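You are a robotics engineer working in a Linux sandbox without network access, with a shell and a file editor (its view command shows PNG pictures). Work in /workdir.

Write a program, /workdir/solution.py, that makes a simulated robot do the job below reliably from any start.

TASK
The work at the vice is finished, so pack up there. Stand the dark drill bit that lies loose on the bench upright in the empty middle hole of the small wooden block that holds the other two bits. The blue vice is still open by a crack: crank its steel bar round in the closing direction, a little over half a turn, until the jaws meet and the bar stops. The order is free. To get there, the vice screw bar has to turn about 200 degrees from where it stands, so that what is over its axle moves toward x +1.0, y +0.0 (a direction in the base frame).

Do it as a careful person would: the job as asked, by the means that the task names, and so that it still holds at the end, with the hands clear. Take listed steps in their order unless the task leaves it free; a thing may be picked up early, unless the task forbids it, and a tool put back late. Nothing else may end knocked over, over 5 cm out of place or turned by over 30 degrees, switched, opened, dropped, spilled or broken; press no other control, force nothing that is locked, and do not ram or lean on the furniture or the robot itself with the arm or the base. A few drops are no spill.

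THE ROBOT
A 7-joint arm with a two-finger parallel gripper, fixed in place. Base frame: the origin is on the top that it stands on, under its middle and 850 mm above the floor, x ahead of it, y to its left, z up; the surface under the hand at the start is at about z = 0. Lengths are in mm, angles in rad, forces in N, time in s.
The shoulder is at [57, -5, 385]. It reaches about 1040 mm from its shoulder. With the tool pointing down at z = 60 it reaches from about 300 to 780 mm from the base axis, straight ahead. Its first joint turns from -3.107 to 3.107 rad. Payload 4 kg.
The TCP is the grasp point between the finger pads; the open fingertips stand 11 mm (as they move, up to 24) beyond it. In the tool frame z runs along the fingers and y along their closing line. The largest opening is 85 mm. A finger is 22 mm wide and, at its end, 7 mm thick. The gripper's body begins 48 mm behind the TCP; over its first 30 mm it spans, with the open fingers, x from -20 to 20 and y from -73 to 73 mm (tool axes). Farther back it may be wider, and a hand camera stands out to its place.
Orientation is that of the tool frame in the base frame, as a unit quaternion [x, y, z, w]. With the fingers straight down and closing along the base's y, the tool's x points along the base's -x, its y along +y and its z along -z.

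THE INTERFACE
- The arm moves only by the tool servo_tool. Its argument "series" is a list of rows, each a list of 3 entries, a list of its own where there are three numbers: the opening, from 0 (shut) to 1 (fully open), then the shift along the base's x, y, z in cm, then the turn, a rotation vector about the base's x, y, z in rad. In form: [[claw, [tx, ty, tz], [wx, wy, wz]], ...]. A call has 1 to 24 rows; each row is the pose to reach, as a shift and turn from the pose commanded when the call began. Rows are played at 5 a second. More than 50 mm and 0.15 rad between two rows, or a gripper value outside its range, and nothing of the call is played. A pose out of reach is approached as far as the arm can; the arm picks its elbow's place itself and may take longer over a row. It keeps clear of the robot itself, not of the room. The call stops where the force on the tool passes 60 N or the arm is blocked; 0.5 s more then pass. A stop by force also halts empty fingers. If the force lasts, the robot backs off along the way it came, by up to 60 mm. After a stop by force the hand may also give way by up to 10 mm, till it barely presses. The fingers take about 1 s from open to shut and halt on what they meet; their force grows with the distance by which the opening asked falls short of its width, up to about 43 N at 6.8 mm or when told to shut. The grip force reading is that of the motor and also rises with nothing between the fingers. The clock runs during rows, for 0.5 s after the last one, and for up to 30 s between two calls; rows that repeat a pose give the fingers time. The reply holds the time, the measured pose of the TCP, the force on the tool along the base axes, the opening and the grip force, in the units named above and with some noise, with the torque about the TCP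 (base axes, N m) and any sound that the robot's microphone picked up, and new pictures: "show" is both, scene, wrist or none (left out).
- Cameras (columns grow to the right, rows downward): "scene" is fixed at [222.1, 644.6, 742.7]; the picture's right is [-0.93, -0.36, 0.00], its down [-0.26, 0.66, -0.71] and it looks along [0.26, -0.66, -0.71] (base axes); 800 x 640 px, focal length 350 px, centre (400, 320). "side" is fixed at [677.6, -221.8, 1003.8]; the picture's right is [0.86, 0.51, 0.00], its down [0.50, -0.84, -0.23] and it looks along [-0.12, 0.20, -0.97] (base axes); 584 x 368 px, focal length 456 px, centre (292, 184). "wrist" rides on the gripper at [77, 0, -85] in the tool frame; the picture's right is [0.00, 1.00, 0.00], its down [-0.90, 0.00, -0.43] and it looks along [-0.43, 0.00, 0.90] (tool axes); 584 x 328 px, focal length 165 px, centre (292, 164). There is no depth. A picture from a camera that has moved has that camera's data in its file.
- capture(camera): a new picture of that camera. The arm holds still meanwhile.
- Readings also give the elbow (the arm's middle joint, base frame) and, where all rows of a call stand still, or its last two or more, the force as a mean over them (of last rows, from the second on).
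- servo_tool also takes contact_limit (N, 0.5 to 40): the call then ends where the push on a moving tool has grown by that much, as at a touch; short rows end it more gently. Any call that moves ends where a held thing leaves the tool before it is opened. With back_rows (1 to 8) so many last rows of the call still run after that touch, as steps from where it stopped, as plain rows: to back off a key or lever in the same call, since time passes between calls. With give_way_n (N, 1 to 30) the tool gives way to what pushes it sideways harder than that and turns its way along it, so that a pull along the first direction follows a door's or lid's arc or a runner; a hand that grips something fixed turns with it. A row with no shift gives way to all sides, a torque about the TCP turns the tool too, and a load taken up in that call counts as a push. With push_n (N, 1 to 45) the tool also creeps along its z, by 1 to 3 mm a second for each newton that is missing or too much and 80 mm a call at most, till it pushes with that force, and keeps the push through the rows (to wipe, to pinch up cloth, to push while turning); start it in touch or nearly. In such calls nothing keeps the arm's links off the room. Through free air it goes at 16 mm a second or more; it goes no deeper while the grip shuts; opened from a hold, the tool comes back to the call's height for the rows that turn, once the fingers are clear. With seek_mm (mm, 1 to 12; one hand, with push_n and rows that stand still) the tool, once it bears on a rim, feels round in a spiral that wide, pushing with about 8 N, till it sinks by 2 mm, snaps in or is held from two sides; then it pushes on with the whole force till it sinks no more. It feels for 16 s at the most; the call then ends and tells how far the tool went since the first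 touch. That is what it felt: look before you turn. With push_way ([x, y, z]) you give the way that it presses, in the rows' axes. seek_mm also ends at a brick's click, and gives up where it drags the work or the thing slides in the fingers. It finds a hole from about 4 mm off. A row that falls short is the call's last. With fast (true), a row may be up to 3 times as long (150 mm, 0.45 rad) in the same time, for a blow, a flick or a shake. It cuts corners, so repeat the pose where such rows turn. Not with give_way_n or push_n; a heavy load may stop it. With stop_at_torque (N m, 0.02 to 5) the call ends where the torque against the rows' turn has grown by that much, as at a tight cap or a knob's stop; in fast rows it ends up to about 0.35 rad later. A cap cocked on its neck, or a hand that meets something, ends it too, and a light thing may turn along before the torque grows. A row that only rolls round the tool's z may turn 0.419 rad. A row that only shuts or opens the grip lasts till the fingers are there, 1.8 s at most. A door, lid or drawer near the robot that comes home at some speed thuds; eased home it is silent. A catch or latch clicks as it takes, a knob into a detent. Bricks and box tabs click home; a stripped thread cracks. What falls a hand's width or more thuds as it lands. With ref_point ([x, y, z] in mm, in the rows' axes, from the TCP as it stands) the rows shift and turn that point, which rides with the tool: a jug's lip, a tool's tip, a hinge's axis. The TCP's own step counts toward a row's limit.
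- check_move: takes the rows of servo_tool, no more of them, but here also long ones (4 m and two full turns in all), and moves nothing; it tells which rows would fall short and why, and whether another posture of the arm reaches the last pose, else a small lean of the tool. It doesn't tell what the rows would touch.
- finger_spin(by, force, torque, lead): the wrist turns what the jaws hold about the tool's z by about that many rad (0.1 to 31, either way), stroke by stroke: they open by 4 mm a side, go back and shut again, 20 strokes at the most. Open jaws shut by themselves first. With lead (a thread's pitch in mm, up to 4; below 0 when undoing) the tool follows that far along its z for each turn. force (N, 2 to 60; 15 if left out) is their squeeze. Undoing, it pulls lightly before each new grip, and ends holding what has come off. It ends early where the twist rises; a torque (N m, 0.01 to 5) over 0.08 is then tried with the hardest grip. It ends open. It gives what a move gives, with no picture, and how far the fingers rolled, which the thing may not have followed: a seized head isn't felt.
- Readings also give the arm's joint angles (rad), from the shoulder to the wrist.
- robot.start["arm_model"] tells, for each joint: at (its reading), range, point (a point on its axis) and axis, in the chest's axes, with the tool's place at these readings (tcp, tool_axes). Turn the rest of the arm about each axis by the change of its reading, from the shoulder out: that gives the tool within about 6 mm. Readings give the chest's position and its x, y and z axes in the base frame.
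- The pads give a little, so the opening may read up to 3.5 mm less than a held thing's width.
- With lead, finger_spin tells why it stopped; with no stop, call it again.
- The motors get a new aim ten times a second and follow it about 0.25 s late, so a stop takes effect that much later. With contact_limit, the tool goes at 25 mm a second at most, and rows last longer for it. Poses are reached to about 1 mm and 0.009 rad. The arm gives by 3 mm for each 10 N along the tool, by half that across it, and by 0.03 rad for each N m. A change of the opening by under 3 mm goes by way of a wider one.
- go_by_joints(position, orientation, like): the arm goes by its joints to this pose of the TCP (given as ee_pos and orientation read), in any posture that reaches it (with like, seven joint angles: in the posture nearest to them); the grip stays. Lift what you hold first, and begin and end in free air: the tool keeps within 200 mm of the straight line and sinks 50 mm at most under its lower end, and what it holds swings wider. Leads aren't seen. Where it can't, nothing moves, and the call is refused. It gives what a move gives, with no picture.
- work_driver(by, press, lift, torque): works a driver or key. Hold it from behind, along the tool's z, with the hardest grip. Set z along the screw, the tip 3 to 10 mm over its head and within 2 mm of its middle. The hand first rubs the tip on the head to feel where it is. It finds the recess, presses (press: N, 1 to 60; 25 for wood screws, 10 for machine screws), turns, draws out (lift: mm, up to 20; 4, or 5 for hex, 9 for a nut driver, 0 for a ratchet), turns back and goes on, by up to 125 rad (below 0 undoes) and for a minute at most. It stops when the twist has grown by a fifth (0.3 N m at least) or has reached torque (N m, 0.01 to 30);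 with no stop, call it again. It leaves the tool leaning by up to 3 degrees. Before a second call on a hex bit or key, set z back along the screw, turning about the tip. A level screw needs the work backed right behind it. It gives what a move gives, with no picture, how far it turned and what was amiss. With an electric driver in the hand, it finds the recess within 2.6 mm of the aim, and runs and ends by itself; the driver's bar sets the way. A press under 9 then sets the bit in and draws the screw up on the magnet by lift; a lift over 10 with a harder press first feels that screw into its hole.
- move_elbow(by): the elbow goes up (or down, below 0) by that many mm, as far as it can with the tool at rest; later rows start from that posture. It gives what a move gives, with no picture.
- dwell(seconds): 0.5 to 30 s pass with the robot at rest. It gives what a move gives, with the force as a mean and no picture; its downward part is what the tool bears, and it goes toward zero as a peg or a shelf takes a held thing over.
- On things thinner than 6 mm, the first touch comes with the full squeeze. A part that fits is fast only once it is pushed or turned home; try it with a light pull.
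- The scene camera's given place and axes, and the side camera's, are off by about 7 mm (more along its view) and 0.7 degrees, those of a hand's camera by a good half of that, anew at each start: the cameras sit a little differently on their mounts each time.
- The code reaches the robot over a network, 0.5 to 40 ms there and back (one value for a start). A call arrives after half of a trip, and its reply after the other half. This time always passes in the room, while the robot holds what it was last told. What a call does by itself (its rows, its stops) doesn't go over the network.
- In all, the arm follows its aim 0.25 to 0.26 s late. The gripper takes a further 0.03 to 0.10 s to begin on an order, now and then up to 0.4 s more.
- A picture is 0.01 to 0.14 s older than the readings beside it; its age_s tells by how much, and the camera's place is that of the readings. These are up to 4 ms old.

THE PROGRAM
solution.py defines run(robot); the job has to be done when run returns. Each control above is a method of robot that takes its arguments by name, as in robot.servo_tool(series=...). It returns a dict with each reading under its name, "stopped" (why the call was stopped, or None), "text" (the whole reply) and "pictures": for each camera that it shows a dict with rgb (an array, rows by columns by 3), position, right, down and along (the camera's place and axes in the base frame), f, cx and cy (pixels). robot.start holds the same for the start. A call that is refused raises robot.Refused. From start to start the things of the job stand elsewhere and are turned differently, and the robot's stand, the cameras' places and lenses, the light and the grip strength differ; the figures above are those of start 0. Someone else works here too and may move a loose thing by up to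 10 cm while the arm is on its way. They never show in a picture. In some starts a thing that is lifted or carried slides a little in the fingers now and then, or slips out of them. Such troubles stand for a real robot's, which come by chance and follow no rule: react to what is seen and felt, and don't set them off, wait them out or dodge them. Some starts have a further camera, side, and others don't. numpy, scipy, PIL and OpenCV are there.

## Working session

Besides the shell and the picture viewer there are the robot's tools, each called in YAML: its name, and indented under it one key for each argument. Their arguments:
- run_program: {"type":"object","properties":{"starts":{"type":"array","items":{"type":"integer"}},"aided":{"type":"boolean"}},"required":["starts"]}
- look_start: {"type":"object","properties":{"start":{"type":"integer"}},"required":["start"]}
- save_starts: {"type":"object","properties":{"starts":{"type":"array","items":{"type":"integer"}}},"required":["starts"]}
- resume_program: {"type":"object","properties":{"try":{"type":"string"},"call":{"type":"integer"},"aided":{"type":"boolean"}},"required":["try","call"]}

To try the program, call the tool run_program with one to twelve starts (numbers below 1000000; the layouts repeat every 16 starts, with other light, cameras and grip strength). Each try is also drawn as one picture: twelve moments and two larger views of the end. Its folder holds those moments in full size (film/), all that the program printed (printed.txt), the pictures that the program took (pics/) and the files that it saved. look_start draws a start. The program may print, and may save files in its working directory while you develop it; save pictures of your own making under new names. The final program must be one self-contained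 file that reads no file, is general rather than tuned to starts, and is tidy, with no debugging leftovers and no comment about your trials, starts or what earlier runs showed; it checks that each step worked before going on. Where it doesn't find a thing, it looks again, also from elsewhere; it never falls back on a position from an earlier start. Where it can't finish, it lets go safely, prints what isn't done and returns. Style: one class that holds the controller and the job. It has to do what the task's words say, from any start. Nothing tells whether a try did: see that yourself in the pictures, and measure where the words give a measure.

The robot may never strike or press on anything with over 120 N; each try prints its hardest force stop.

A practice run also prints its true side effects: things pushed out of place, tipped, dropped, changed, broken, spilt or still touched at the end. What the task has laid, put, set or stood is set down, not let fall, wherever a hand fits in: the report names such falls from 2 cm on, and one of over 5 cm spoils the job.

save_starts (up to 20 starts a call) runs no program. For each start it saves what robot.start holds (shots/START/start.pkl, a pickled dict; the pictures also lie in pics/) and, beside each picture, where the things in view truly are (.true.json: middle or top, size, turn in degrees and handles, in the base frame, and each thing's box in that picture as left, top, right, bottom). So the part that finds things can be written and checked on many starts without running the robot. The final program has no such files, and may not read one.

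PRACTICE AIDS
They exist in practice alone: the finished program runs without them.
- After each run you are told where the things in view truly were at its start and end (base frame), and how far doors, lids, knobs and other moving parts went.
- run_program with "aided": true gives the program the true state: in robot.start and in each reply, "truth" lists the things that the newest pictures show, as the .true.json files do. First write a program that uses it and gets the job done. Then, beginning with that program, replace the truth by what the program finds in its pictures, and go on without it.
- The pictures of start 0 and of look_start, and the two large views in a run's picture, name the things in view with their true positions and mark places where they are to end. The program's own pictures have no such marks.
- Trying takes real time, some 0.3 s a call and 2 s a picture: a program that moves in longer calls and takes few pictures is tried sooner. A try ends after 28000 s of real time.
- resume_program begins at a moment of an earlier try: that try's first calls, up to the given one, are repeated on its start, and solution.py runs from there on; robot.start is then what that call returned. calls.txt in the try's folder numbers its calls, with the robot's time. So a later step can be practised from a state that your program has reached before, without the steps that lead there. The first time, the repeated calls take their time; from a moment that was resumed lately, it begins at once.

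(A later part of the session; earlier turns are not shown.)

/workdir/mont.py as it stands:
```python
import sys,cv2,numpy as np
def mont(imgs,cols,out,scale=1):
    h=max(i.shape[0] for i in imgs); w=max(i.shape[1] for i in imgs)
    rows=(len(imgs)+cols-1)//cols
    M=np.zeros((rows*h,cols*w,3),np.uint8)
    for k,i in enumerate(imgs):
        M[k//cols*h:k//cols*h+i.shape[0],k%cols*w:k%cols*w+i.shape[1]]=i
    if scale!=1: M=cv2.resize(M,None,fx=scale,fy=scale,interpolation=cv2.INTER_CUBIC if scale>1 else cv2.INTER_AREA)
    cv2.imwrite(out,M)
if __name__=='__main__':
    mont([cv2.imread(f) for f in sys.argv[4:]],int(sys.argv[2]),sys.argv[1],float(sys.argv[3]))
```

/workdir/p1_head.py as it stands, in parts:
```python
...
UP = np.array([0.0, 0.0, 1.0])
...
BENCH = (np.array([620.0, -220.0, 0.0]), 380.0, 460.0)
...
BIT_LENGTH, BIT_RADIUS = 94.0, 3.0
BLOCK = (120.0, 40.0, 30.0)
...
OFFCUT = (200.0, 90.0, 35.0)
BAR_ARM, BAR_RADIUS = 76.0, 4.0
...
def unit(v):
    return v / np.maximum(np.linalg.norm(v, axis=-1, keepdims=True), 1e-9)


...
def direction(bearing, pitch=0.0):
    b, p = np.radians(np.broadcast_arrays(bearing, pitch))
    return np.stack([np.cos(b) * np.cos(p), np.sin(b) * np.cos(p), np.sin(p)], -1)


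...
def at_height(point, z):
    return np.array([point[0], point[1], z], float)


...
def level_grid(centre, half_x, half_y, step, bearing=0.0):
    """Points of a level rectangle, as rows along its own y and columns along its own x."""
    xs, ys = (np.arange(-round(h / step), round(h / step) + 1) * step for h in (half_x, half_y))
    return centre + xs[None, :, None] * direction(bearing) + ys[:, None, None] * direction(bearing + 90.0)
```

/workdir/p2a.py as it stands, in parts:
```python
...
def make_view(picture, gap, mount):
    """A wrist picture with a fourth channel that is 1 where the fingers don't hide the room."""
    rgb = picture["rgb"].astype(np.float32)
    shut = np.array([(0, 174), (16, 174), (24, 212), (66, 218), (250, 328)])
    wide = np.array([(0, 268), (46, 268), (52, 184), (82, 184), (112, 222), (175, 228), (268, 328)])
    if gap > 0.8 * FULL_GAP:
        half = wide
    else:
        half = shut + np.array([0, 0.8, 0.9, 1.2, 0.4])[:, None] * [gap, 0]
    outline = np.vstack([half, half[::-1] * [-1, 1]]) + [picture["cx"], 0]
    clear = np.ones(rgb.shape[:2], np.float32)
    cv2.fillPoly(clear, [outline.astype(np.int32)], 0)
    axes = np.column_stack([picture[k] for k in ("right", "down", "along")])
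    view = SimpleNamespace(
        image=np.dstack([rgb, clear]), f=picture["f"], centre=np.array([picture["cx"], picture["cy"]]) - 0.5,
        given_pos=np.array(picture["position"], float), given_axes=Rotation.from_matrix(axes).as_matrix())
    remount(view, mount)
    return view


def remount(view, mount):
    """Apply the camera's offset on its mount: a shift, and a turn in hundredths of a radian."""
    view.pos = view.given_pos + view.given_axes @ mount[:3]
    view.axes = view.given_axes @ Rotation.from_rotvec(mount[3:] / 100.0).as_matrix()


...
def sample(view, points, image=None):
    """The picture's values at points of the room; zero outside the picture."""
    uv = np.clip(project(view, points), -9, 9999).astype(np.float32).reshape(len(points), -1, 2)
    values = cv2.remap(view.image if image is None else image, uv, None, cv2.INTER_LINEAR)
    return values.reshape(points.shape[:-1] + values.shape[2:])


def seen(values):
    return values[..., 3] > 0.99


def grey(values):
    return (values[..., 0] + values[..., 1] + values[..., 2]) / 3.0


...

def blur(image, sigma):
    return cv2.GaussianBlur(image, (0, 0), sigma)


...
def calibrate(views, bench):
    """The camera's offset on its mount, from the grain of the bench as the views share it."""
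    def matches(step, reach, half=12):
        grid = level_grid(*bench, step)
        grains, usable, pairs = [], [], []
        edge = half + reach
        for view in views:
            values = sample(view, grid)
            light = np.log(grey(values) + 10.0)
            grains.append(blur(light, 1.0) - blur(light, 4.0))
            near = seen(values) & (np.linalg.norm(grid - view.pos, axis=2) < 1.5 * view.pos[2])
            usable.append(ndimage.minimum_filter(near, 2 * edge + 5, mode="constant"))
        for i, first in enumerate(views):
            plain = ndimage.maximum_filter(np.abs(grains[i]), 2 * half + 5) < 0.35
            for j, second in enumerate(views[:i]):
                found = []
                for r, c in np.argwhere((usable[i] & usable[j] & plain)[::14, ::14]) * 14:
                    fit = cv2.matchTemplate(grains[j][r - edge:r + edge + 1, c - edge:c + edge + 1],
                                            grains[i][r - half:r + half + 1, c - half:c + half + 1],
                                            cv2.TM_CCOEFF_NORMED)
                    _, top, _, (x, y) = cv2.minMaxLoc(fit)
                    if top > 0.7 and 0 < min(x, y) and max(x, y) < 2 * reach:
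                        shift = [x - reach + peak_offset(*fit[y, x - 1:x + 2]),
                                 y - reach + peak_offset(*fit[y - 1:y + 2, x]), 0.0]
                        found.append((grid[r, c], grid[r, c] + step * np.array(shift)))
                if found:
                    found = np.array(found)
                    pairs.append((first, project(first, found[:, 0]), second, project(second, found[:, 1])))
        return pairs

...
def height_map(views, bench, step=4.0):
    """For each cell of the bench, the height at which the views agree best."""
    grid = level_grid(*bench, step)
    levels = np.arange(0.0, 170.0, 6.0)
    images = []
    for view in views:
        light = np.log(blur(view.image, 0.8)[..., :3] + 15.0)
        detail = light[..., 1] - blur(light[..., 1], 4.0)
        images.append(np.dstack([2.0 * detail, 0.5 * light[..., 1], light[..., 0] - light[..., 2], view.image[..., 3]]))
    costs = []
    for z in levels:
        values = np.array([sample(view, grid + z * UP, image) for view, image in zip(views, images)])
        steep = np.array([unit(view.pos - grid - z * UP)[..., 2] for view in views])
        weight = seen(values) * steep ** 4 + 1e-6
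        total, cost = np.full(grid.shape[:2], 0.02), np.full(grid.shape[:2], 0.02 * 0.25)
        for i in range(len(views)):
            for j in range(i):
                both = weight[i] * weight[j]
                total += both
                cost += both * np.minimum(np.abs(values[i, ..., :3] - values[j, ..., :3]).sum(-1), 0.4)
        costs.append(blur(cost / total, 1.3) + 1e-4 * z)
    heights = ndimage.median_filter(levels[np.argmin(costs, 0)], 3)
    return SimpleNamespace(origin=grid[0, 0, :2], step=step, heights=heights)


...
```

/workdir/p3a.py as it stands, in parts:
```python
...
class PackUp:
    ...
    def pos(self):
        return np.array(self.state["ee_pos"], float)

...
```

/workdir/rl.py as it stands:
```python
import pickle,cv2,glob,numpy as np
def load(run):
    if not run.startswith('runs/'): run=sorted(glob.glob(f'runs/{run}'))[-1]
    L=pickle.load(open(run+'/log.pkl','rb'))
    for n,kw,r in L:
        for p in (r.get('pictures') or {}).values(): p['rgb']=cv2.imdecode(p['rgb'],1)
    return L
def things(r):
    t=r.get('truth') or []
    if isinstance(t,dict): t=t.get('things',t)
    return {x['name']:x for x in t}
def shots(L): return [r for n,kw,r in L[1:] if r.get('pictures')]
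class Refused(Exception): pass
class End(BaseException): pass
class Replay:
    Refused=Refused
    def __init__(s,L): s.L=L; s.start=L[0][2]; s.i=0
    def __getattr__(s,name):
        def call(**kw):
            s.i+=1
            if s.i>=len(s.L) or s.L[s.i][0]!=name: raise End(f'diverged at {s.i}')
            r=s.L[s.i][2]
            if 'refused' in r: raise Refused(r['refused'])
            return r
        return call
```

```bash
cd /workdir && cat > cache.py <<'E'
from rl import *
import time
exec(open('p1_head.py').read()+open('p2a.py').read())
D={}
for run in sorted(glob.glob('runs/01[12]_*')):
    L=load(run); S=shots(L); T={}
    for n,kw,r in L: T.update(things(r))
    V=[make_view(r['pictures']['wrist'],r['finger_gap'],np.zeros(6)) for r in S]
    t=time.time(); m=calibrate(V[:9],BENCH); t=time.time()-t
    m2=calibrate(V[9:],BENCH)
    for v in V: remount(v,m)
    print(run,m.round(2),m2.round(2),round(t,1))
    D[run[5:]]=(V,T,m)
pickle.dump(D,open('/tmp/D.pkl','wb'))
E
python3 cache.py; python3 - <<'E'
import pickle
from mont import mont
exec(open('p1_head.py').read()+open('p2a.py').read())
D=pickle.load(open('/tmp/D.pkl','rb'))
ims=[]
for k,(V,T,m) in D.items():
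    b=np.array(T['medium drill bit']['centre'])
    G=level_grid(b,16,65,.5)
    for i in (2,3,6,7,11,12):
        s=sample(V[i],G)[...,:3]; ims.append((255*(s/255)**.7)[...,::-1].astype('uint8'))
mont(ims,24,'v/a.png',1.2)
E
```

```text
runs/011_start16 [-0.63 -0.53  6.88  0.08  0.12 -0.54] [-0.2  -0.48  7.02  0.06 -0.02 -0.56] 1.7
runs/011_start19 [-1.53  2.52 -0.39  0.03  0.58 -0.49] [-1.13  1.52 -0.33 -0.31  0.58 -0.41] 1.7
runs/012_start17 [-4.61  7.35 -6.6   0.01 -0.52  0.02] [-4.78  7.51 -6.18  0.1  -0.49  0.02] 1.5
runs/012_start18 [ 4.46 -1.04  1.88  0.45 -0.42  0.29] [ 4.05 -1.2   1.47  0.46 -0.29  0.38] 1.5
runs/012_start20 [ 0.81  1.43  1.59 -0.58 -0.48 -0.72] [ 0.66  1.07  1.49 -0.65 -0.46 -0.7 ] 1.5
runs/012_start21 [ 3.38  3.43 -3.9   0.25  0.05  0.04] [ 3.15  3.43 -3.84  0.27  0.05 -0.06] 1.4
runs/012_start22 [-3.84 -1.57  6.61 -0.05 -0.15 -0.27] [-4.01 -0.85  7.43  0.11 -0.18 -0.28] 1.3
runs/012_start23 [-1.61  1.06 -2.64 -0.28 -0.1  -1.15] [-1.97  1.05 -2.15 -0.23 -0.05 -1.23] 1.8
runs/012_start25 [-2.38 -2.92  0.25  0.45 -0.29 -0.19] [-2.06 -2.73  0.98  0.39 -0.36 -0.28] 2.2
runs/012_start27 [ 0.99  2.47  5.72  0.58  0.11 -0.01] [ 0.84  2.56  6.07  0.55  0.17 -0.21] 1.5
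runs/012_start29 [-1.59  0.72 -2.42  0.99 -0.18  0.64] [-1.65  1.16 -2.14  1.08 -0.21  0.63] 1.4
runs/012_start30 [-3.17 -1.51 11.15 -0.36  0.08 -0.4 ] [-3.47 -0.69 11.53  0.05  0.15 -0.42] 1.4
```

View /workdir/v/a.png

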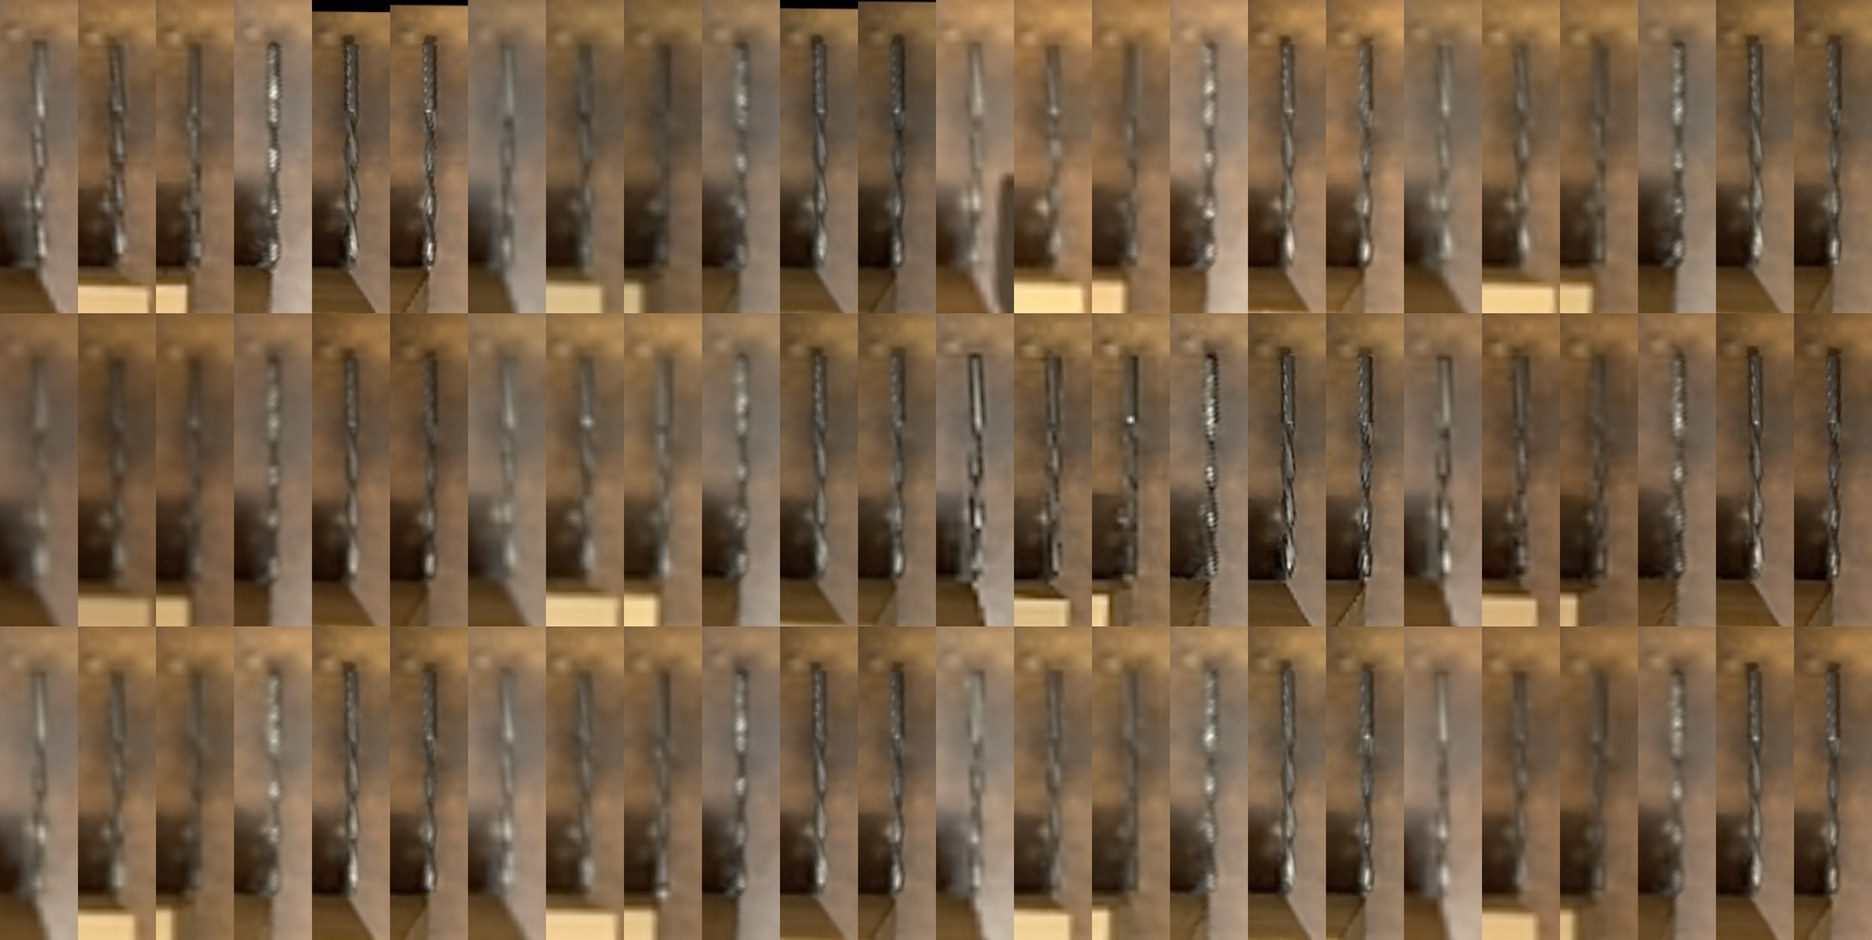

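```bash
cd /workdir && python3 - <<'E'
import pickle
from mont import mont
exec(open('p1_head.py').read()+open('p2a.py').read())
D=pickle.load(open('/tmp/D.pkl','rb'))
ims=[]
for k,(V,T,m) in D.items():
    b=np.array(T['medium drill bit']['centre'])
    G=level_grid(b,16,65,.5)
    for i in (2,3,6,7,11,12):
        s=sample(V[i],G); w=s[...,0]-s[...,2]; ims.append(np.dstack([(w*3+20).clip(0,255).astype('uint8')]*3))
mont(ims,24,'v/a.png',1.2)
E
```

```text
(no output)
```

View /workdir/v/a.png

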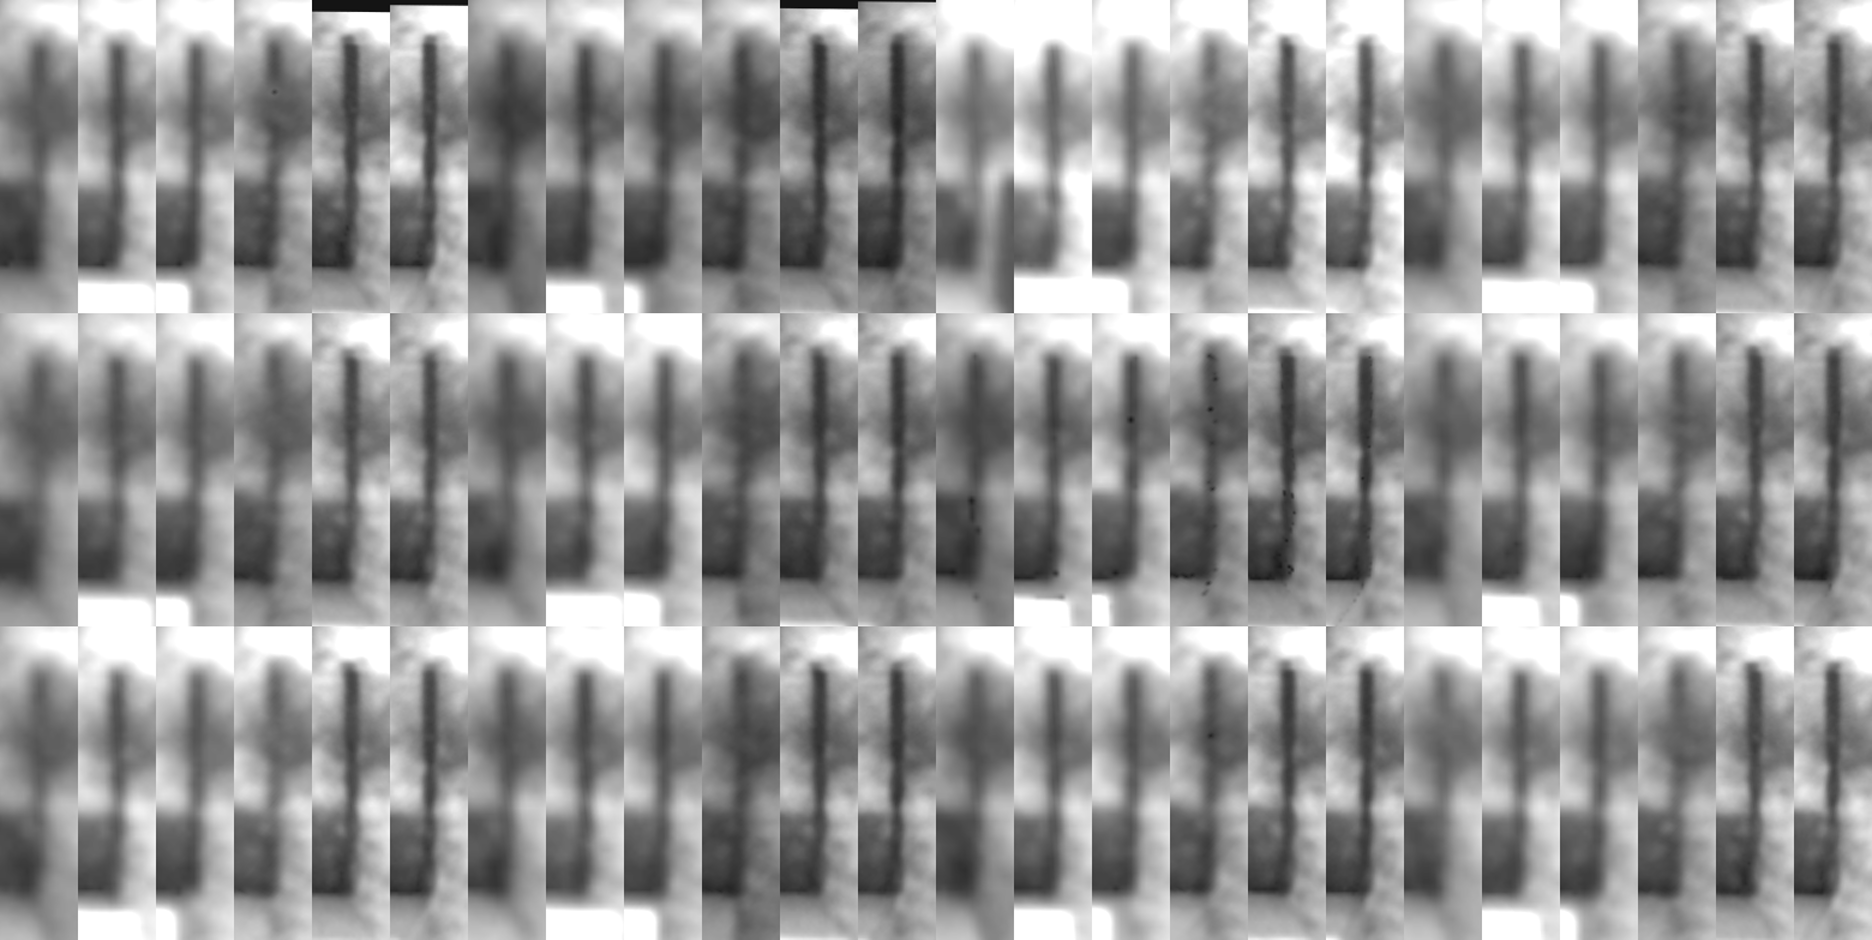

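```bash
cd /workdir && python3 - <<'E'
s=open('p2a.py').read()
s=s.replace('''    axes = np.column_stack([picture[k] for k in ("right", "down", "along")])
    view = SimpleNamespace(
        image=np.dstack([rgb, clear]), f=picture["f"], centre=np.array([picture["cx"], picture["cy"]]) - 0.5,
''','''    red, green, blue = rgb.transpose(2, 0, 1)
    tones = [np.log(np.maximum(tone, 0.0) + 10.0) for tone in (red - blue, rgb.mean(2), green - 0.7 * blue)]
    axes = np.column_stack([picture[k] for k in ("right", "down", "along")])
    view = SimpleNamespace(
        rgb=rgb, tones=np.dstack(tones + [clear]), f=picture["f"], centre=np.array([picture["cx"], picture["cy"]]) - 0.5,
''')
s=s.replace('''    """A wrist picture with a fourth channel that is 1 where the fingers don't hide the room."""''','''    """A wrist picture, its camera, and its tones: WARM, GREY, YELLOW and CLEAR of the fingers."""''')
s=s.replace("view.image if image is None","view.tones if image is None")
a=s.index('def grey('); b=s.index('def blur(')
s=s[:a]+'''def steepness(view, points):
    return np.maximum(unit(view.pos - points)[..., 2], 0.0)


'''+s[b:]
s=s.replace("values[..., 3] > 0.99","values[..., CLEAR] > 0.99")
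s=s.replace('''            light = np.log(grey(values) + 10.0)
            grains.append(blur(light, 1.0) - blur(light, 4.0))''','''            grains.append(blur(values[..., GREY], 1.0) - blur(values[..., GREY], 4.0))''')
s=s.replace("np.log(blur(view.image, 0.8)[..., :3] + 15.0)","np.log(blur(view.rgb, 0.8) + 15.0)").replace("view.image[..., 3]","view.tones[..., CLEAR]")
s=s.replace("np.array([unit(view.pos - grid - z * UP)[..., 2] for view in views])","np.array([steepness(view, grid + z * UP) for view in views])")
s=s.replace('''pictures

def make_view''','''pictures

WARM, GREY, YELLOW, CLEAR = range(4)


def make_view''')
open('p2a.py','w').write(s)
E
cat > p2b.py <<'E'

# ---------------------------------------------------------------- finding things

def climb(score, start, spread, rounds=14, tries=60):
    """Improve a guess by trying ever smaller changes of it; gives the best guess and its score."""
    random = np.random.default_rng(0)
    best = np.array(start, float)
    for k in range(rounds):
        trials = best + random.normal(size=(tries, len(best))) * spread * 0.78 ** k * random.random((tries, 1))
        trials[0] = best
        scores = score(trials)
        best = trials[scores.argmax()]
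    return best, float(scores.max())


def turned_peaks(flat, centre, step, turn, score, count):
    """The best places and bearings for a pattern, which score() seeks along the rows of a level picture."""
    middle = len(flat) // 2
    peaks = []
    for bearing in np.arange(0.0, 180.0, turn):
        scores = score(cv2.warpAffine(flat, cv2.getRotationMatrix2D((middle, middle), bearing, 1.0), flat.shape[:2]))
        for r, c in np.argwhere((scores > 0.1) & (scores == cv2.dilate(scores, np.ones((7, 31))))):
            place = centre + step * ((c - middle) * direction(bearing) + (r - middle) * direction(bearing + 90.0))
            peaks.append((scores[r, c], place, bearing))
    best = []
    for _, place, bearing in sorted(peaks, key=lambda peak: -peak[0]):
        if all(np.linalg.norm(place - other) > 20.0 for other, _ in best):
            best.append((place, bearing))
            if len(best) == count:
                break
    return best


def outline_fit(views, size, guesses):
    """How well the outline of a wooden box fits at each guess (x, y, bearing)."""
    centres = np.c_[guesses[:, :2], np.zeros(len(guesses))]
    total, weights = np.zeros((4, len(guesses))), np.full((4, len(guesses)), 0.05)
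    for view in views:
        for side in range(4):
            outward, along = direction(guesses[:, 2] + 90.0 * side), direction(guesses[:, 2] + 90.0 * side + 90.0)
            middle = centres + outward * size[side % 2] / 2.0
            facing = ((view.pos - middle) * outward).sum(1) > 0.0
            middle[:, 2] = np.where(facing, 0.0, size[2])
            across = unit(np.cross(along, view.pos - middle)) * np.linalg.norm(view.pos - middle, axis=1)[:, None] / view.f
            points = middle[:, None] + along[:, None] * np.linspace(-0.42, 0.42, 14)[:, None] * size[1 - side % 2]
            values = sample(view, points[:, :, None] + across[:, None, None] * np.array([-2.0, -0.7, 0.7, 2.0])[:, None])
            yellow = np.exp(values[..., YELLOW])
            edge = (yellow @ [1.0, 1.0, -1.0, -1.0]) / yellow.sum(-1)
            weight = seen(values).all(-1) * (steepness(view, middle) ** 2 * np.where(facing, 0.3, 1.0))[:, None]
            total[side] += (weight * edge).mean(1)
            weights[side] += weight.mean(1)
    sides = total / weights
    return (2.0 * sides.mean(0) + sides.min(0)) / 3.0


def fit_box(views, size, centre, bearing, spread=4.0):
    best, score = climb(lambda guesses: outline_fit(views, size, guesses), [*centre[:2], bearing], spread)
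    return SimpleNamespace(top=at_height(best, size[2]), bearing=best[2], size=size, score=score)


def find_box(views, size, centre, reach, step=2.5):
    """The wooden box of this size: its top is yellow from every side, and the bench round it isn't."""
    grid = level_grid(at_height(centre, size[2]), reach, reach, step)
    values = np.array([sample(view, grid) for view in views])
    usable = seen(values) & np.array([steepness(view, grid) > 0.7 for view in views])
    flat = np.where(usable, values[..., YELLOW], 9.0).min(0)
    flat[~usable.any(0)] = np.median(flat[usable.any(0)])
    length, width = (round(s / step / 2.0) for s in size[:2])

    def score(turned):
        strips = ((cv2.blur(turned, (2 * length - 3, 3)), width, 0), (cv2.blur(turned, (3, 2 * width - 3)), length, 1))
        sides = [np.roll(strip, way * (half - 2), axis) - np.roll(strip, way * (half + 2), axis)
                 for strip, half, axis in strips for way in (1, -1)]
        return (np.mean(sides, 0) + np.min(sides, 0)) / 2.0

    boxes = [fit_box(views, size, *peak) for peak in turned_peaks(flat, centre, step, 5.0, score, 3)]
    return max(boxes, key=lambda box: box.score, default=None)


ACROSS = np.array([-3, -1, 0, 1, 3])


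def dark_steel(cuts):
    """How much cuts across a line look like dark steel: colder than both sides or much darker, and not brighter."""
    core = (cuts[1] + cuts[2] + cuts[3]) / 3.0
    dip = np.minimum(cuts[0], cuts[4]) - core
    glare = np.maximum(core[..., GREY] - np.maximum(cuts[0], cuts[4])[..., GREY], 0.0)
    return np.tanh(np.maximum(dip[..., WARM] / 0.35, dip[..., GREY] - 0.3).clip(-0.2) - 2.5 * glare)


def bright_steel(cuts):
    """How much cuts across a line look like bright steel: unlike an even ground, and without colour."""
    grey = cuts[..., GREY]
    unlike = np.abs(grey[1:4] - (grey[0] + grey[4]) / 2.0).mean(0) - 0.6 * np.abs(grey[0] - grey[4])
    return np.tanh(unlike / 0.3).clip(-0.2)


BIT = SimpleNamespace(length=BIT_LENGTH, radius=BIT_RADIUS, looks=dark_steel)
BAR = SimpleNamespace(length=2.0 * BAR_ARM + 12.0, radius=BAR_RADIUS, looks=bright_steel)


def cuts_across(view, guesses, along, across):
    """The tones across (first axis) and along (third) rods given as x, y, z, bearing and pitch (second)."""
    axes = direction(guesses[:, 3], guesses[:, 4])
    points = guesses[:, None, :3] + axes[:, None] * along[:, None]
    sideways = unit(np.cross(axes, guesses[:, :3] - view.pos))[:, None]
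    return np.array([sample(view, points + sideways * offset) for offset in across])


def rod_looks(views, kind, guesses, along):
    """How much the views together show this kind of rod, at places along each guess."""
    total, weights = 0.0, 0.5
    for view in views:
        cuts = cuts_across(view, guesses, along, 0.6 * kind.radius * ACROSS)
        weight = seen(cuts).all(0) * steepness(view, guesses[:, None, :3]) ** 3
        total, weights = total + weight * kind.looks(cuts), weights + weight
    return total / weights


def fit_rod(views, kind, guess, spread):
    half = kind.length / 2.0
    beyond = half + np.array([2.0, 5.0, 9.0, 14.0])
    along = np.r_[beyond, -beyond, np.linspace(1.5 - half, half - 1.5, 30)]

    def score(guesses):
        looks = rod_looks(views, kind, guesses, along)
        return looks[:, 8:].mean(1) - 0.25 * looks[:, :8].clip(0.0).mean(1)

    def in_own_axes(changes):
        ahead, aside = direction(guess[3], guess[4]), direction(guess[3] + 90.0)
        return guess + np.c_[changes[:, :3] @ [ahead, aside, np.cross(ahead, aside)], changes[:, 3:]]

    change, best = climb(lambda changes: score(in_own_axes(changes)), np.zeros(5), spread * np.array([4, 1, 2, 1.5, 3]))
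    fit = in_own_axes(change[None])[0]
    return SimpleNamespace(centre=fit[:3], axis=direction(fit[3], fit[4]), guess=fit, score=best)


def find_rods(views, kind, centre, reach, levels, count=4):
    """Rods near a place, best first: lines of single views, lifted to the levels that suit the other views."""
    step = 0.6 * kind.radius
    pairs = np.array([(a, b) for a in levels for b in levels if abs(a - b) < 0.75 * kind.length])

    def score(turned):
        cuts = np.array([np.roll(turned, k, 0) for k in ACROSS])
        return cv2.blur(kind.looks(cuts) * seen(cuts).all(0), (round(0.75 * kind.length / step), 1))

    rough = []
    for view in views:
        middle, span = (centre, reach) if reach < view.pos[2] else (at_height(view.pos, centre[2]), view.pos[2])
        for place, bearing in turned_peaks(sample(view, level_grid(middle, span, span, step)), middle, step, 7.5, score, 6):
            ends = place + np.outer([-0.5, 0.5], kind.length * direction(bearing))
            ends = view.pos + (ends - view.pos) * ((pairs - view.pos[2]) / (centre[2] - view.pos[2]))[..., None]
            x, y, z = (ends[:, 1] - ends[:, 0]).T
            guesses = np.c_[ends.mean(1), np.degrees([np.arctan2(y, x), np.arctan2(z, np.hypot(x, y))]).T]
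            scores = rod_looks(views, kind, guesses, np.linspace(-0.4, 0.4, 9) * kind.length).mean(1)
            if np.linalg.norm(place - centre) < reach:
                rough.append((scores.max(), guesses[scores.argmax()]))
    rods = []
    for _, guess in sorted(rough, key=lambda entry: -entry[0]):
        if len(rods) < count and all(np.linalg.norm(guess[:3] - rod.centre) > 0.3 * kind.length for rod in rods):
            rods.append(fit_rod(views, kind, guess, 3.0))
    return sorted(rods, key=lambda rod: -rod.score)
E
python3 cache.py >/dev/null; cat > t4.py <<'E'
import pickle,time,sys
exec(open('p1_head.py').read()+open('p2a.py').read()+open('p2b.py').read())
np.set_printoptions(suppress=True,precision=1,linewidth=200)
D=pickle.load(open('/tmp/D.pkl','rb'))
for k,(V,T,m) in D.items():
    t=time.time(); o=k[4:]
    for name,size in(('drill bit block',BLOCK),('marked pine block',OFFCUT)):
        b=find_box(V[:9],size,np.array([600.,-250,0]),450); tr=T[name]
        o+=f" | {(b.top-tr['centre'])[:2]} {(b.bearing-tr['yaw']+90)%180-90:.1f} s{b.score:.2f}"
    tr=T['drill bit block']; b=find_box(V[9:11],BLOCK,np.array(tr['centre'])+[40,40,0],200)
    o+=f" | {(b.top-tr['centre'])[:2]} {(b.bearing-tr['yaw']+90)%180-90:.1f} s{b.score:.2f}"
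    print(o,round(time.time()-t,1))
E
python3 t4.py; cat > t5.py <<'E'
import pickle,time,sys
exec(open('p1_head.py').read()+open('p2a.py').read()+open('p2b.py').read())
np.set_printoptions(suppress=True,precision=1,linewidth=200)
D=pickle.load(open('/tmp/D.pkl','rb'))
for k,(V,T,m) in D.items():
    t=time.time(); o=k[4:]; c=np.array(T['medium drill bit']['centre'])
    R=find_rods(V[:9],BIT,np.array([600.,-250,10]),450,np.arange(3,60,5.))
    print(o,*[f"{r.guess-np.r_[c,0,0] if np.linalg.norm(r.centre-c)<30 else r.guess.round(0)} s{r.score:.2f}" for r in R[:3]],round(time.time()-t,1)); t=time.time()
    R=find_rods(V[11:13],BIT,c+[30,30,7],180,np.arange(3,60,5.))
    print('     ',*[f"{r.guess-np.r_[c,0,0] if np.linalg.norm(r.centre-c)<30 else r.guess.round(0)} s{r.score:.2f}" for r in R[:2]],round(time.time()-t,1))
E
python3 t5.py
```

```text
start16 | [374.  535.7] 72.3 s0.08 | [470.  241.8] 85.0 s0.06 | [ -74.5 -138.7] 58.4 s0.05 2.2
start19 | [521.2 450.7] -67.5 s0.02 | [535.7 236.1] 85.8 s0.04 | [215.1 -96.8] -75.0 s0.02 2.1
start17 | [396.2 404.8] -44.1 s0.09 | [485.7 241.8] 86.3 s0.05 | [204.5 183.2] -50.0 s0.01 2.2
start18 | [263.6 640.9] 77.9 s0.07 | [469.7 241.6] 85.9 s0.04 | [-115.  -112.6] 87.6 s0.06 2.0
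start20 | [442.4 409.2] 83.0 s0.07 | [471.9 240.9] 85.4 s0.04 | [ -99.8 -111.4] -34.2 s0.03 2.2
start21 | [316.1 459.9] 37.8 s0.08 | [477.6 239. ] 86.5 s0.04 | [-136.6  186.1] 29.2 s0.05 2.9
start22 | [576.6 420.5] -67.1 s0.05 | [535.5 241.7] 83.7 s0.04 | [ 214.7 -112.7] -68.5 s0.01 2.9
start23 | [-416.4 -168.2] -73.6 s0.02 | [-218.7  258.7] 2.8 s0.03 | [-132.7  -72.6] 10.7 s0.08 2.0
start25 | [540.2 478. ] -59.6 s0.04 | [-216.8  257.2] 1.5 s0.03 | [210.2 165.6] -66.6 s0.02 2.4
start27 | [276.7 560.8] -11.3 s0.07 | [469.1 241.5] 84.7 s0.05 | [-124.6 -112.2] -14.5 s0.05 2.3
start29 | [509.7 423.5] 4.0 s0.05 | [-217.1  256. ] 0.8 s0.04 | [-129.1  180.8] -3.3 s0.00 2.0
start30 | [527.4 410.1] 11.5 s0.05 | [508.1 285.8] -5.5 s0.04 | [ -95.6 -122.2] 7.5 s0.03 2.5
start16 [ 0.  -6.5 -0.8 92.1  1. ] s0.43 [ 766. -200.    9.  173.    7.] s0.37 [ 764. -122.   11.  174.    0.] s0.36 2.6
      [  0.1 -11.8  -2.2  91.3  -0.7] s0.53 [596.   1.  30. -10.  28.] s0.41 0.3
start19 [ 708. -122.   11.  175.    1.] s0.46 [ 708. -199.    7.  174.   -2.] s0.38 [ 0.1 -7.6 -1.8 92.5  1.4] s0.35 3.0
      [-0.2 -3.9 -0.9 92.4  0.9] s0.57 [-0.2 -4.  -1.1 92.2  1.5] s0.57 0.2
start17 [ 758. -121.   10.  176.    1.] s0.39 [ 769. -200.    6.  172.    1.] s0.34 [841.  -0.  29.   2. -29.] s0.34 3.1
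      [-0.2 -3.7 -1.1 92.3 -0.4] s0.51 [ 0.  -9.3 -1.4 91.8  0.4] s0.50 0.2
start18 [ 756. -199.    8.  174.   -1.] s0.43 [ 0.3 -6.3 -1.  92.  -0.2] s0.37 [843.  -0.  28.   4. -28.] s0.33 2.7
      [  0.4 -12.1  -2.6  91.5  -1.1] s0.48 [597.   4.  21.  -5.  21.] s0.37 0.2
start20 [ 770. -199.    6.  172.    1.] s0.41 [ 758. -121.   11.  176.    0.] s0.35 [842.   0.  29.   3. -29.] s0.32 2.3
      [-0.1 -2.7 -2.5 92.1 -3.8] s0.44 [  0.4 -13.8  -2.5  91.3   1.2] s0.43 0.2
start21 [ 756. -200.    7.  174.   -1.] s0.43 [ 758. -122.   11.  176.    0.] s0.41 [ 0.4 -6.1 -1.1 91.9  1.7] s0.39 2.7
      [  0.3 -10.1  -1.8  91.8  -1. ] s0.49 [  0.7 -22.5  -3.   90.1   2. ] s0.45 0.2
start22 [ 0.1 -4.9 -1.6 92.2 -0.4] s0.46 [ 708. -123.   10.  175.    1.] s0.44 [ 712. -200.    8.  174.    1.] s0.41 2.6
      [-0.3 -4.3 -1.1 92.3  0.2] s0.59 [  0.2 -14.2  -1.1  90.7   1.4] s0.55 0.3
start23 [ 628. -480.   24.   62.   11.] s0.43 [ 720. -200.    7.  172.    2.] s0.41 [791.  -1.  24.   3. -36.] s0.35 3.0
      [-0.1 -7.5 -1.9 91.7 -1.5] s0.50 [-0.1 -4.2 -1.9 91.4 -4.3] s0.50 0.3
start25 [ 708. -121.   11.  175.    1.] s0.42 [ 454. -438.   15.  150.   -3.] s0.41 [ 711. -199.    8.  174.    1.] s0.41 2.9
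      [-0.2 -3.5 -1.9 92.2 -1.6] s0.52 [  0.7 -22.   -1.3  90.5   1.6] s0.45 0.3
start27 [ 758. -122.   10.  175.   -0.] s0.42 [ 0.  -6.2 -0.7 91.7  0.4] s0.42 [ 759. -199.    6.  174.   -1.] s0.40 2.9
      [-0.3 -3.7 -1.  91.8 -0.6] s0.55 [-0.2 -5.8 -1.3 91.5  0.2] s0.54 0.3
start29 [ 708. -122.   11.  175.    1.] s0.46 [ 712. -200.    7.  175.   -1.] s0.41 [ 0.4 -7.4 -1.2 92.1  1.7] s0.37 2.6
      [ 0.2 -3.2 -1.7 91.9 -0.2] s0.55 [ 0.5 -9.  -1.7 91.2  1.5] s0.54 0.3
start30 [ 708. -199.    8.  174.   -0.] s0.41 [ 708. -121.   10.  176.    1.] s0.41 [790.   0.  24.   2. -35.] s0.35 2.8
      [ -0.2 -11.9  -2.   91.5  -0.4] s0.46 [542.   2.  27. -11.  32.] s0.43 0.3
```

```bash
cd /workdir && python3 - <<'E'
s=open('p2b.py').read()
s=s.replace('''        scores = score(cv2.warpAffine(flat, cv2.getRotationMatrix2D((middle, middle), bearing, 1.0), flat.shape[:2]))
''','''        turning = cv2.getRotationMatrix2D((middle, middle), bearing, 1.0)
        scores = score(cv2.warpAffine(flat, turning, flat.shape[:2], borderMode=cv2.BORDER_REPLICATE))
''').replace('''            peaks.append((scores[r, c], place, bearing))''','''            if np.hypot(r - middle, c - middle) < middle - 10:
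                peaks.append((scores[r, c], place, bearing))''')
open('p2b.py','w').write(s)
E
python3 t4.py; python3 - <<'E'
import pickle
from mont import mont
exec(open('p1_head.py').read()+open('p2a.py').read())
D=pickle.load(open('/tmp/D.pkl','rb'))
ims=[];i2=[];i3=[]
for k in('011_start19','012_start23'):
  V,T,m=D[k]
  for c,b in(([601,-28,3],92),([708,-122,11],175),([710,-199,7],174),([791,0,24],2)):
    G=level_grid(np.array(c,float),16,75,.5,b-90)
    for i in (2,3,6) if c[0]<790 else (3,4,6):
        s=sample(V[i],G,V[i].rgb); ims.append((255*(s/255)**.7)[...,::-1].astype('uint8'))
        t=sample(V[i],G); i2.append(np.dstack([((t[...,0]-t[...,1]+1.4)*150).clip(0,255).astype('uint8')]*3))
        i3.append(np.dstack([((t[...,2]-t[...,0]+1)*200).clip(0,255).astype('uint8')]*3))
mont(ims+i2+i3,24,'v/a.png',1.1)
E
```

```text
start16 | [-0.3  0.1] -0.1 s0.28 | [ 0.  -0.1] 0.2 s0.27 | [-0.  -0.2] -0.1 s0.34 1.7
start19 | [-1.   0.2] 0.2 s0.24 | [0.1 0.1] 0.3 s0.26 | [-0.2 -0.4] 0.4 s0.30 1.7
start17 | [-0.2  0.7] -1.1 s0.33 | [0.1 0.2] 0.2 s0.26 | [-0.3  0.3] 0.0 s0.35 1.7
start18 | [ 0.5 -0.3] 0.5 s0.29 | [ 0.4 -0.2] 0.3 s0.26 | [-0.  -0.1] 1.4 s0.28 1.7
start20 | [0.  0.9] 0.3 s0.25 | [0.3 0.4] 0.6 s0.24 | [ 0.  -0.1] -0.4 s0.29 1.6
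start21 | [ 0.1 -0.4] 0.2 s0.26 | [ 0.4 -0.7] 0.7 s0.26 | [-0.1 -0.6] -0.0 s0.28 1.6
start22 | [-0.5  0.2] 0.0 s0.32 | [-0.  -0.2] -0.1 s0.31 | [ 0.3 -0.4] -0.1 s0.35 1.6
start23 | [-0.1 -0.9] 0.6 s0.31 | [0.  0.2] -0.5 s0.27 | [-0.5 -0.7] 0.6 s0.32 1.6
start25 | [-1.6  0.8] -0.4 s0.25 | [0.  0.8] 0.1 s0.26 | [-0.2  0.1] 0.4 s0.30 1.6
start27 | [-0.4  0.6] -0.1 s0.27 | [-0.1 -0. ] 0.6 s0.26 | [-0.5 -0.1] 0.0 s0.30 1.6
start29 | [-1.1  0.3] 0.2 s0.28 | [0.4 0. ] -0.0 s0.28 | [0.1 0.6] 0.0 s0.33 1.6
start30 | [-0.8  0.5] 0.1 s0.29 | [-0.1  0.4] -0.3 s0.27 | [-0.3  0.4] 0.1 s0.30 1.6
```

View /workdir/v/a.png

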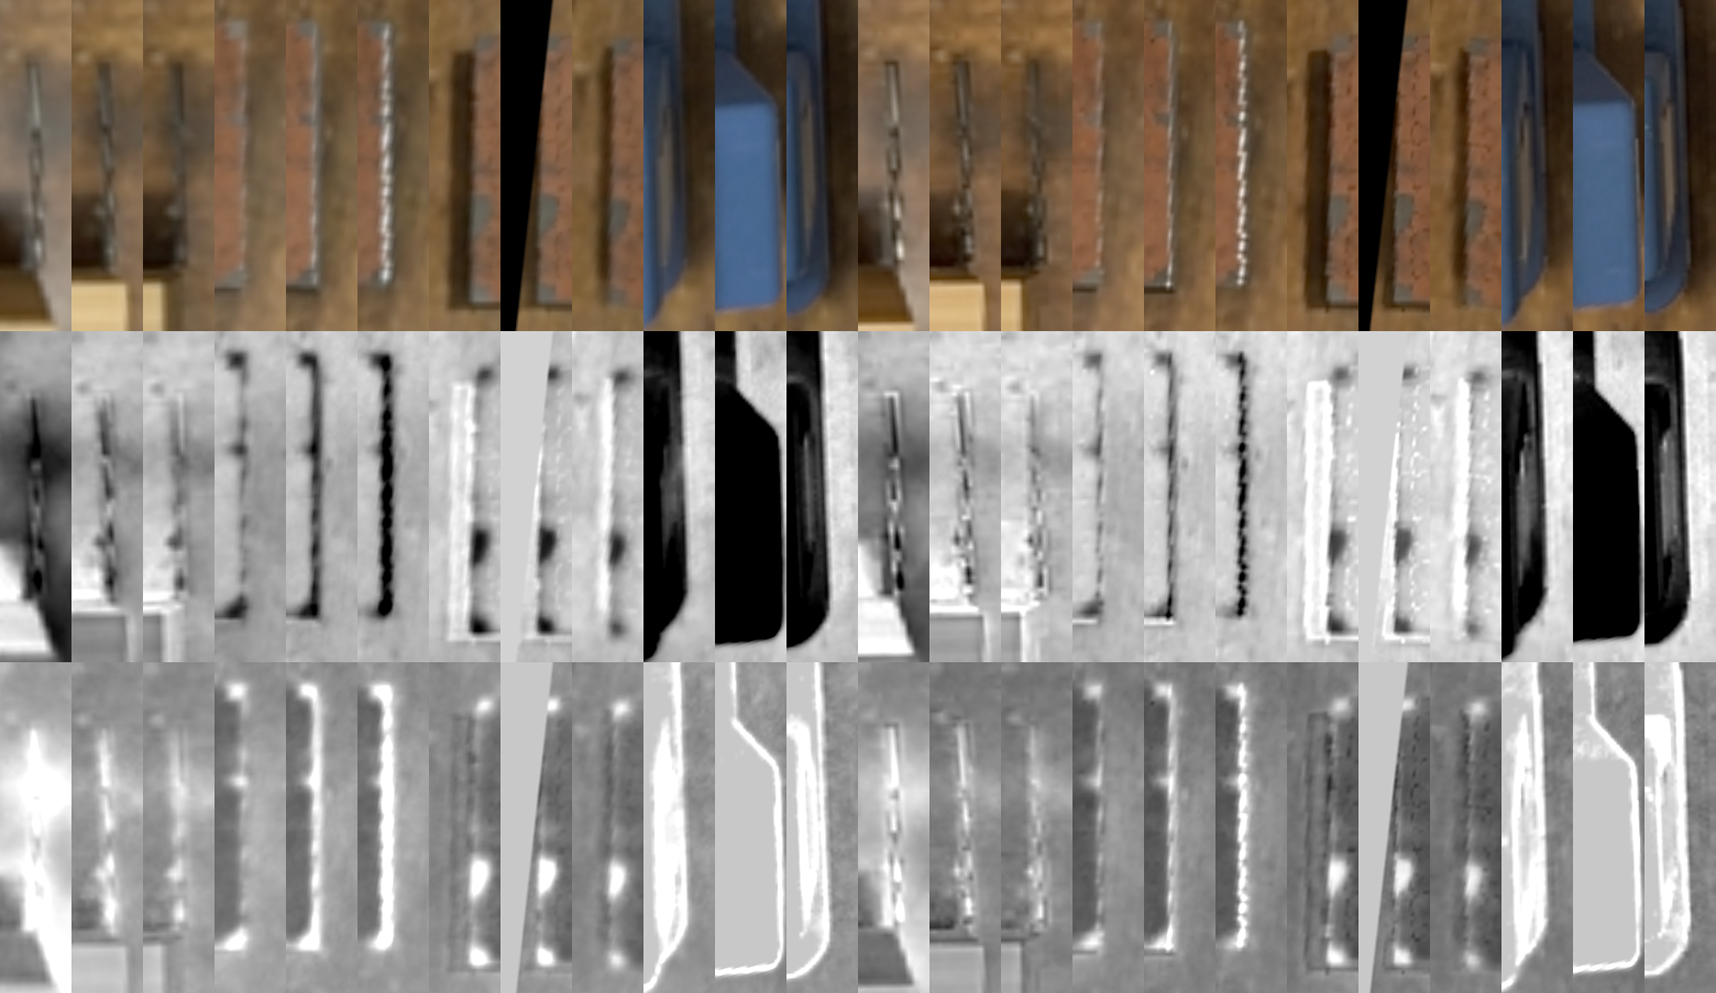

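```bash
cd /workdir && python3 - <<'E'
s=open('p2a.py').read()
s=s.replace("WARM, GREY, YELLOW, CLEAR = range(4)","WARM, GREY, YELLOW, HUE, CLEAR = range(5)")
s=s.replace("np.dstack(tones + [clear])","np.dstack(tones + [(red - green) / (np.abs(red - blue) + 8.0), clear])")
s=s.replace("WARM, GREY, YELLOW and CLEAR","WARM, GREY, YELLOW, HUE and CLEAR")
s=s.replace("weight = seen(values) * steep ** 4","weight = (values[..., 3] > 0.99) * steep ** 4")
open('p2a.py','w').write(s)
E
python3 cache.py >/dev/null; cat > t5.py <<'E'
import pickle,time,sys
exec(open('p1_head.py').read()+open('p2a.py').read()+open('p2b.py').read())
np.set_printoptions(suppress=True,precision=1,linewidth=200)
D=pickle.load(open('/tmp/D.pkl','rb'))
def mk(a=0.0,g=4,h=4,dz=0.06,sc=0.3,ch=0):
    def f(cuts):
        core = (cuts[1] + cuts[2] + cuts[3]) / 3.0
        dip = (1-a)*np.minimum(cuts[0], cuts[4])+a*(cuts[0]+cuts[4])/2 - core
        glare = np.maximum(core[..., GREY] - np.maximum(cuts[0], cuts[4])[..., GREY], 0.0)
        unlike=np.maximum(np.abs(cuts[0]-cuts[4])[...,HUE]-dz,0)
        return np.tanh(np.maximum(dip[..., WARM] / sc, dip[..., GREY] - 0.3).clip(-0.2))*np.exp(-g*glare-h*unlike)
    return f
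def test(**kw):
    BIT.looks=mk(**kw); out=[]
    for k,(V,T,m) in D.items():
        c=np.array(T['medium drill bit']['centre'])
        F=[fit_rod(V[:9],BIT,np.array(g,float)+[c[0]-601,0,0,0,0],2).score for g in([601,-28,3,92,0],[708,-122,11,175,0],[710,-199,7,174,0],[791,0,24,2,-35],[735,-275,4,105,0],[770,-350,8,160,0])]
        r=fit_rod(V[11:13],BIT,np.r_[c,92,0],3)
        out.append(np.r_[F,r.score,r.centre-c])
    out=np.array(out)
    print(kw,'true min/mean %.2f %.2f'%(out[:,0].min(),out[:,0].mean()),'false max',(100*out[:,1:6].max(0)).round(),'margin %.2f'%(out[:,0]-out[:,1:6].max(1)).min(),'close %.2f'%out[:,6].min(),out[:,7:].mean(0),out[:,7:].std(0),flush=True)
for kw in eval(sys.argv[1]): test(**kw)
E
python3 t5.py "[{},dict(h=10),dict(h=10,a=.3),dict(h=10,g=2),dict(h=10,g=8),dict(h=10,sc=.2),dict(h=20,dz=.08)]"
```

```text
{} true min/mean 0.34 0.42 false max [38. 45. 37. 25. 25.] margin -0.10 close 0.48 [-0.2 -4.2 -1.8] [0.3 1.7 0.6]
{'h': 10} true min/mean 0.34 0.42 false max [30. 41. 37. 24. 24.] margin -0.07 close 0.47 [-0.2 -4.6 -1.7] [0.3 1.7 0.6]
{'h': 10, 'a': 0.3} true min/mean 0.39 0.46 false max [32. 43. 36. 27. 26.] margin -0.04 close 0.52 [-0.2 -3.6 -1.3] [0.2 0.4 0.5]
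{'h': 10, 'g': 2} true min/mean 0.35 0.42 false max [30. 41. 37. 27. 30.] margin -0.07 close 0.47 [-0.2 -4.5 -1.7] [0.3 1.8 0.6]
{'h': 10, 'g': 8} true min/mean 0.34 0.41 false max [30. 41. 37. 22. 18.] margin -0.08 close 0.47 [-0.2 -4.6 -1.5] [0.3 1.8 0.6]
{'h': 10, 'sc': 0.2} true min/mean 0.44 0.52 false max [38. 49. 37. 30. 29.] margin -0.05 close 0.55 [-0.3 -4.  -1.4] [0.3 1.5 0.9]
{'h': 20, 'dz': 0.08} true min/mean 0.34 0.42 false max [30. 43. 37. 25. 23.] margin -0.09 close 0.47 [-0.2 -4.3 -1.7] [0.3 1.6 0.6]
```

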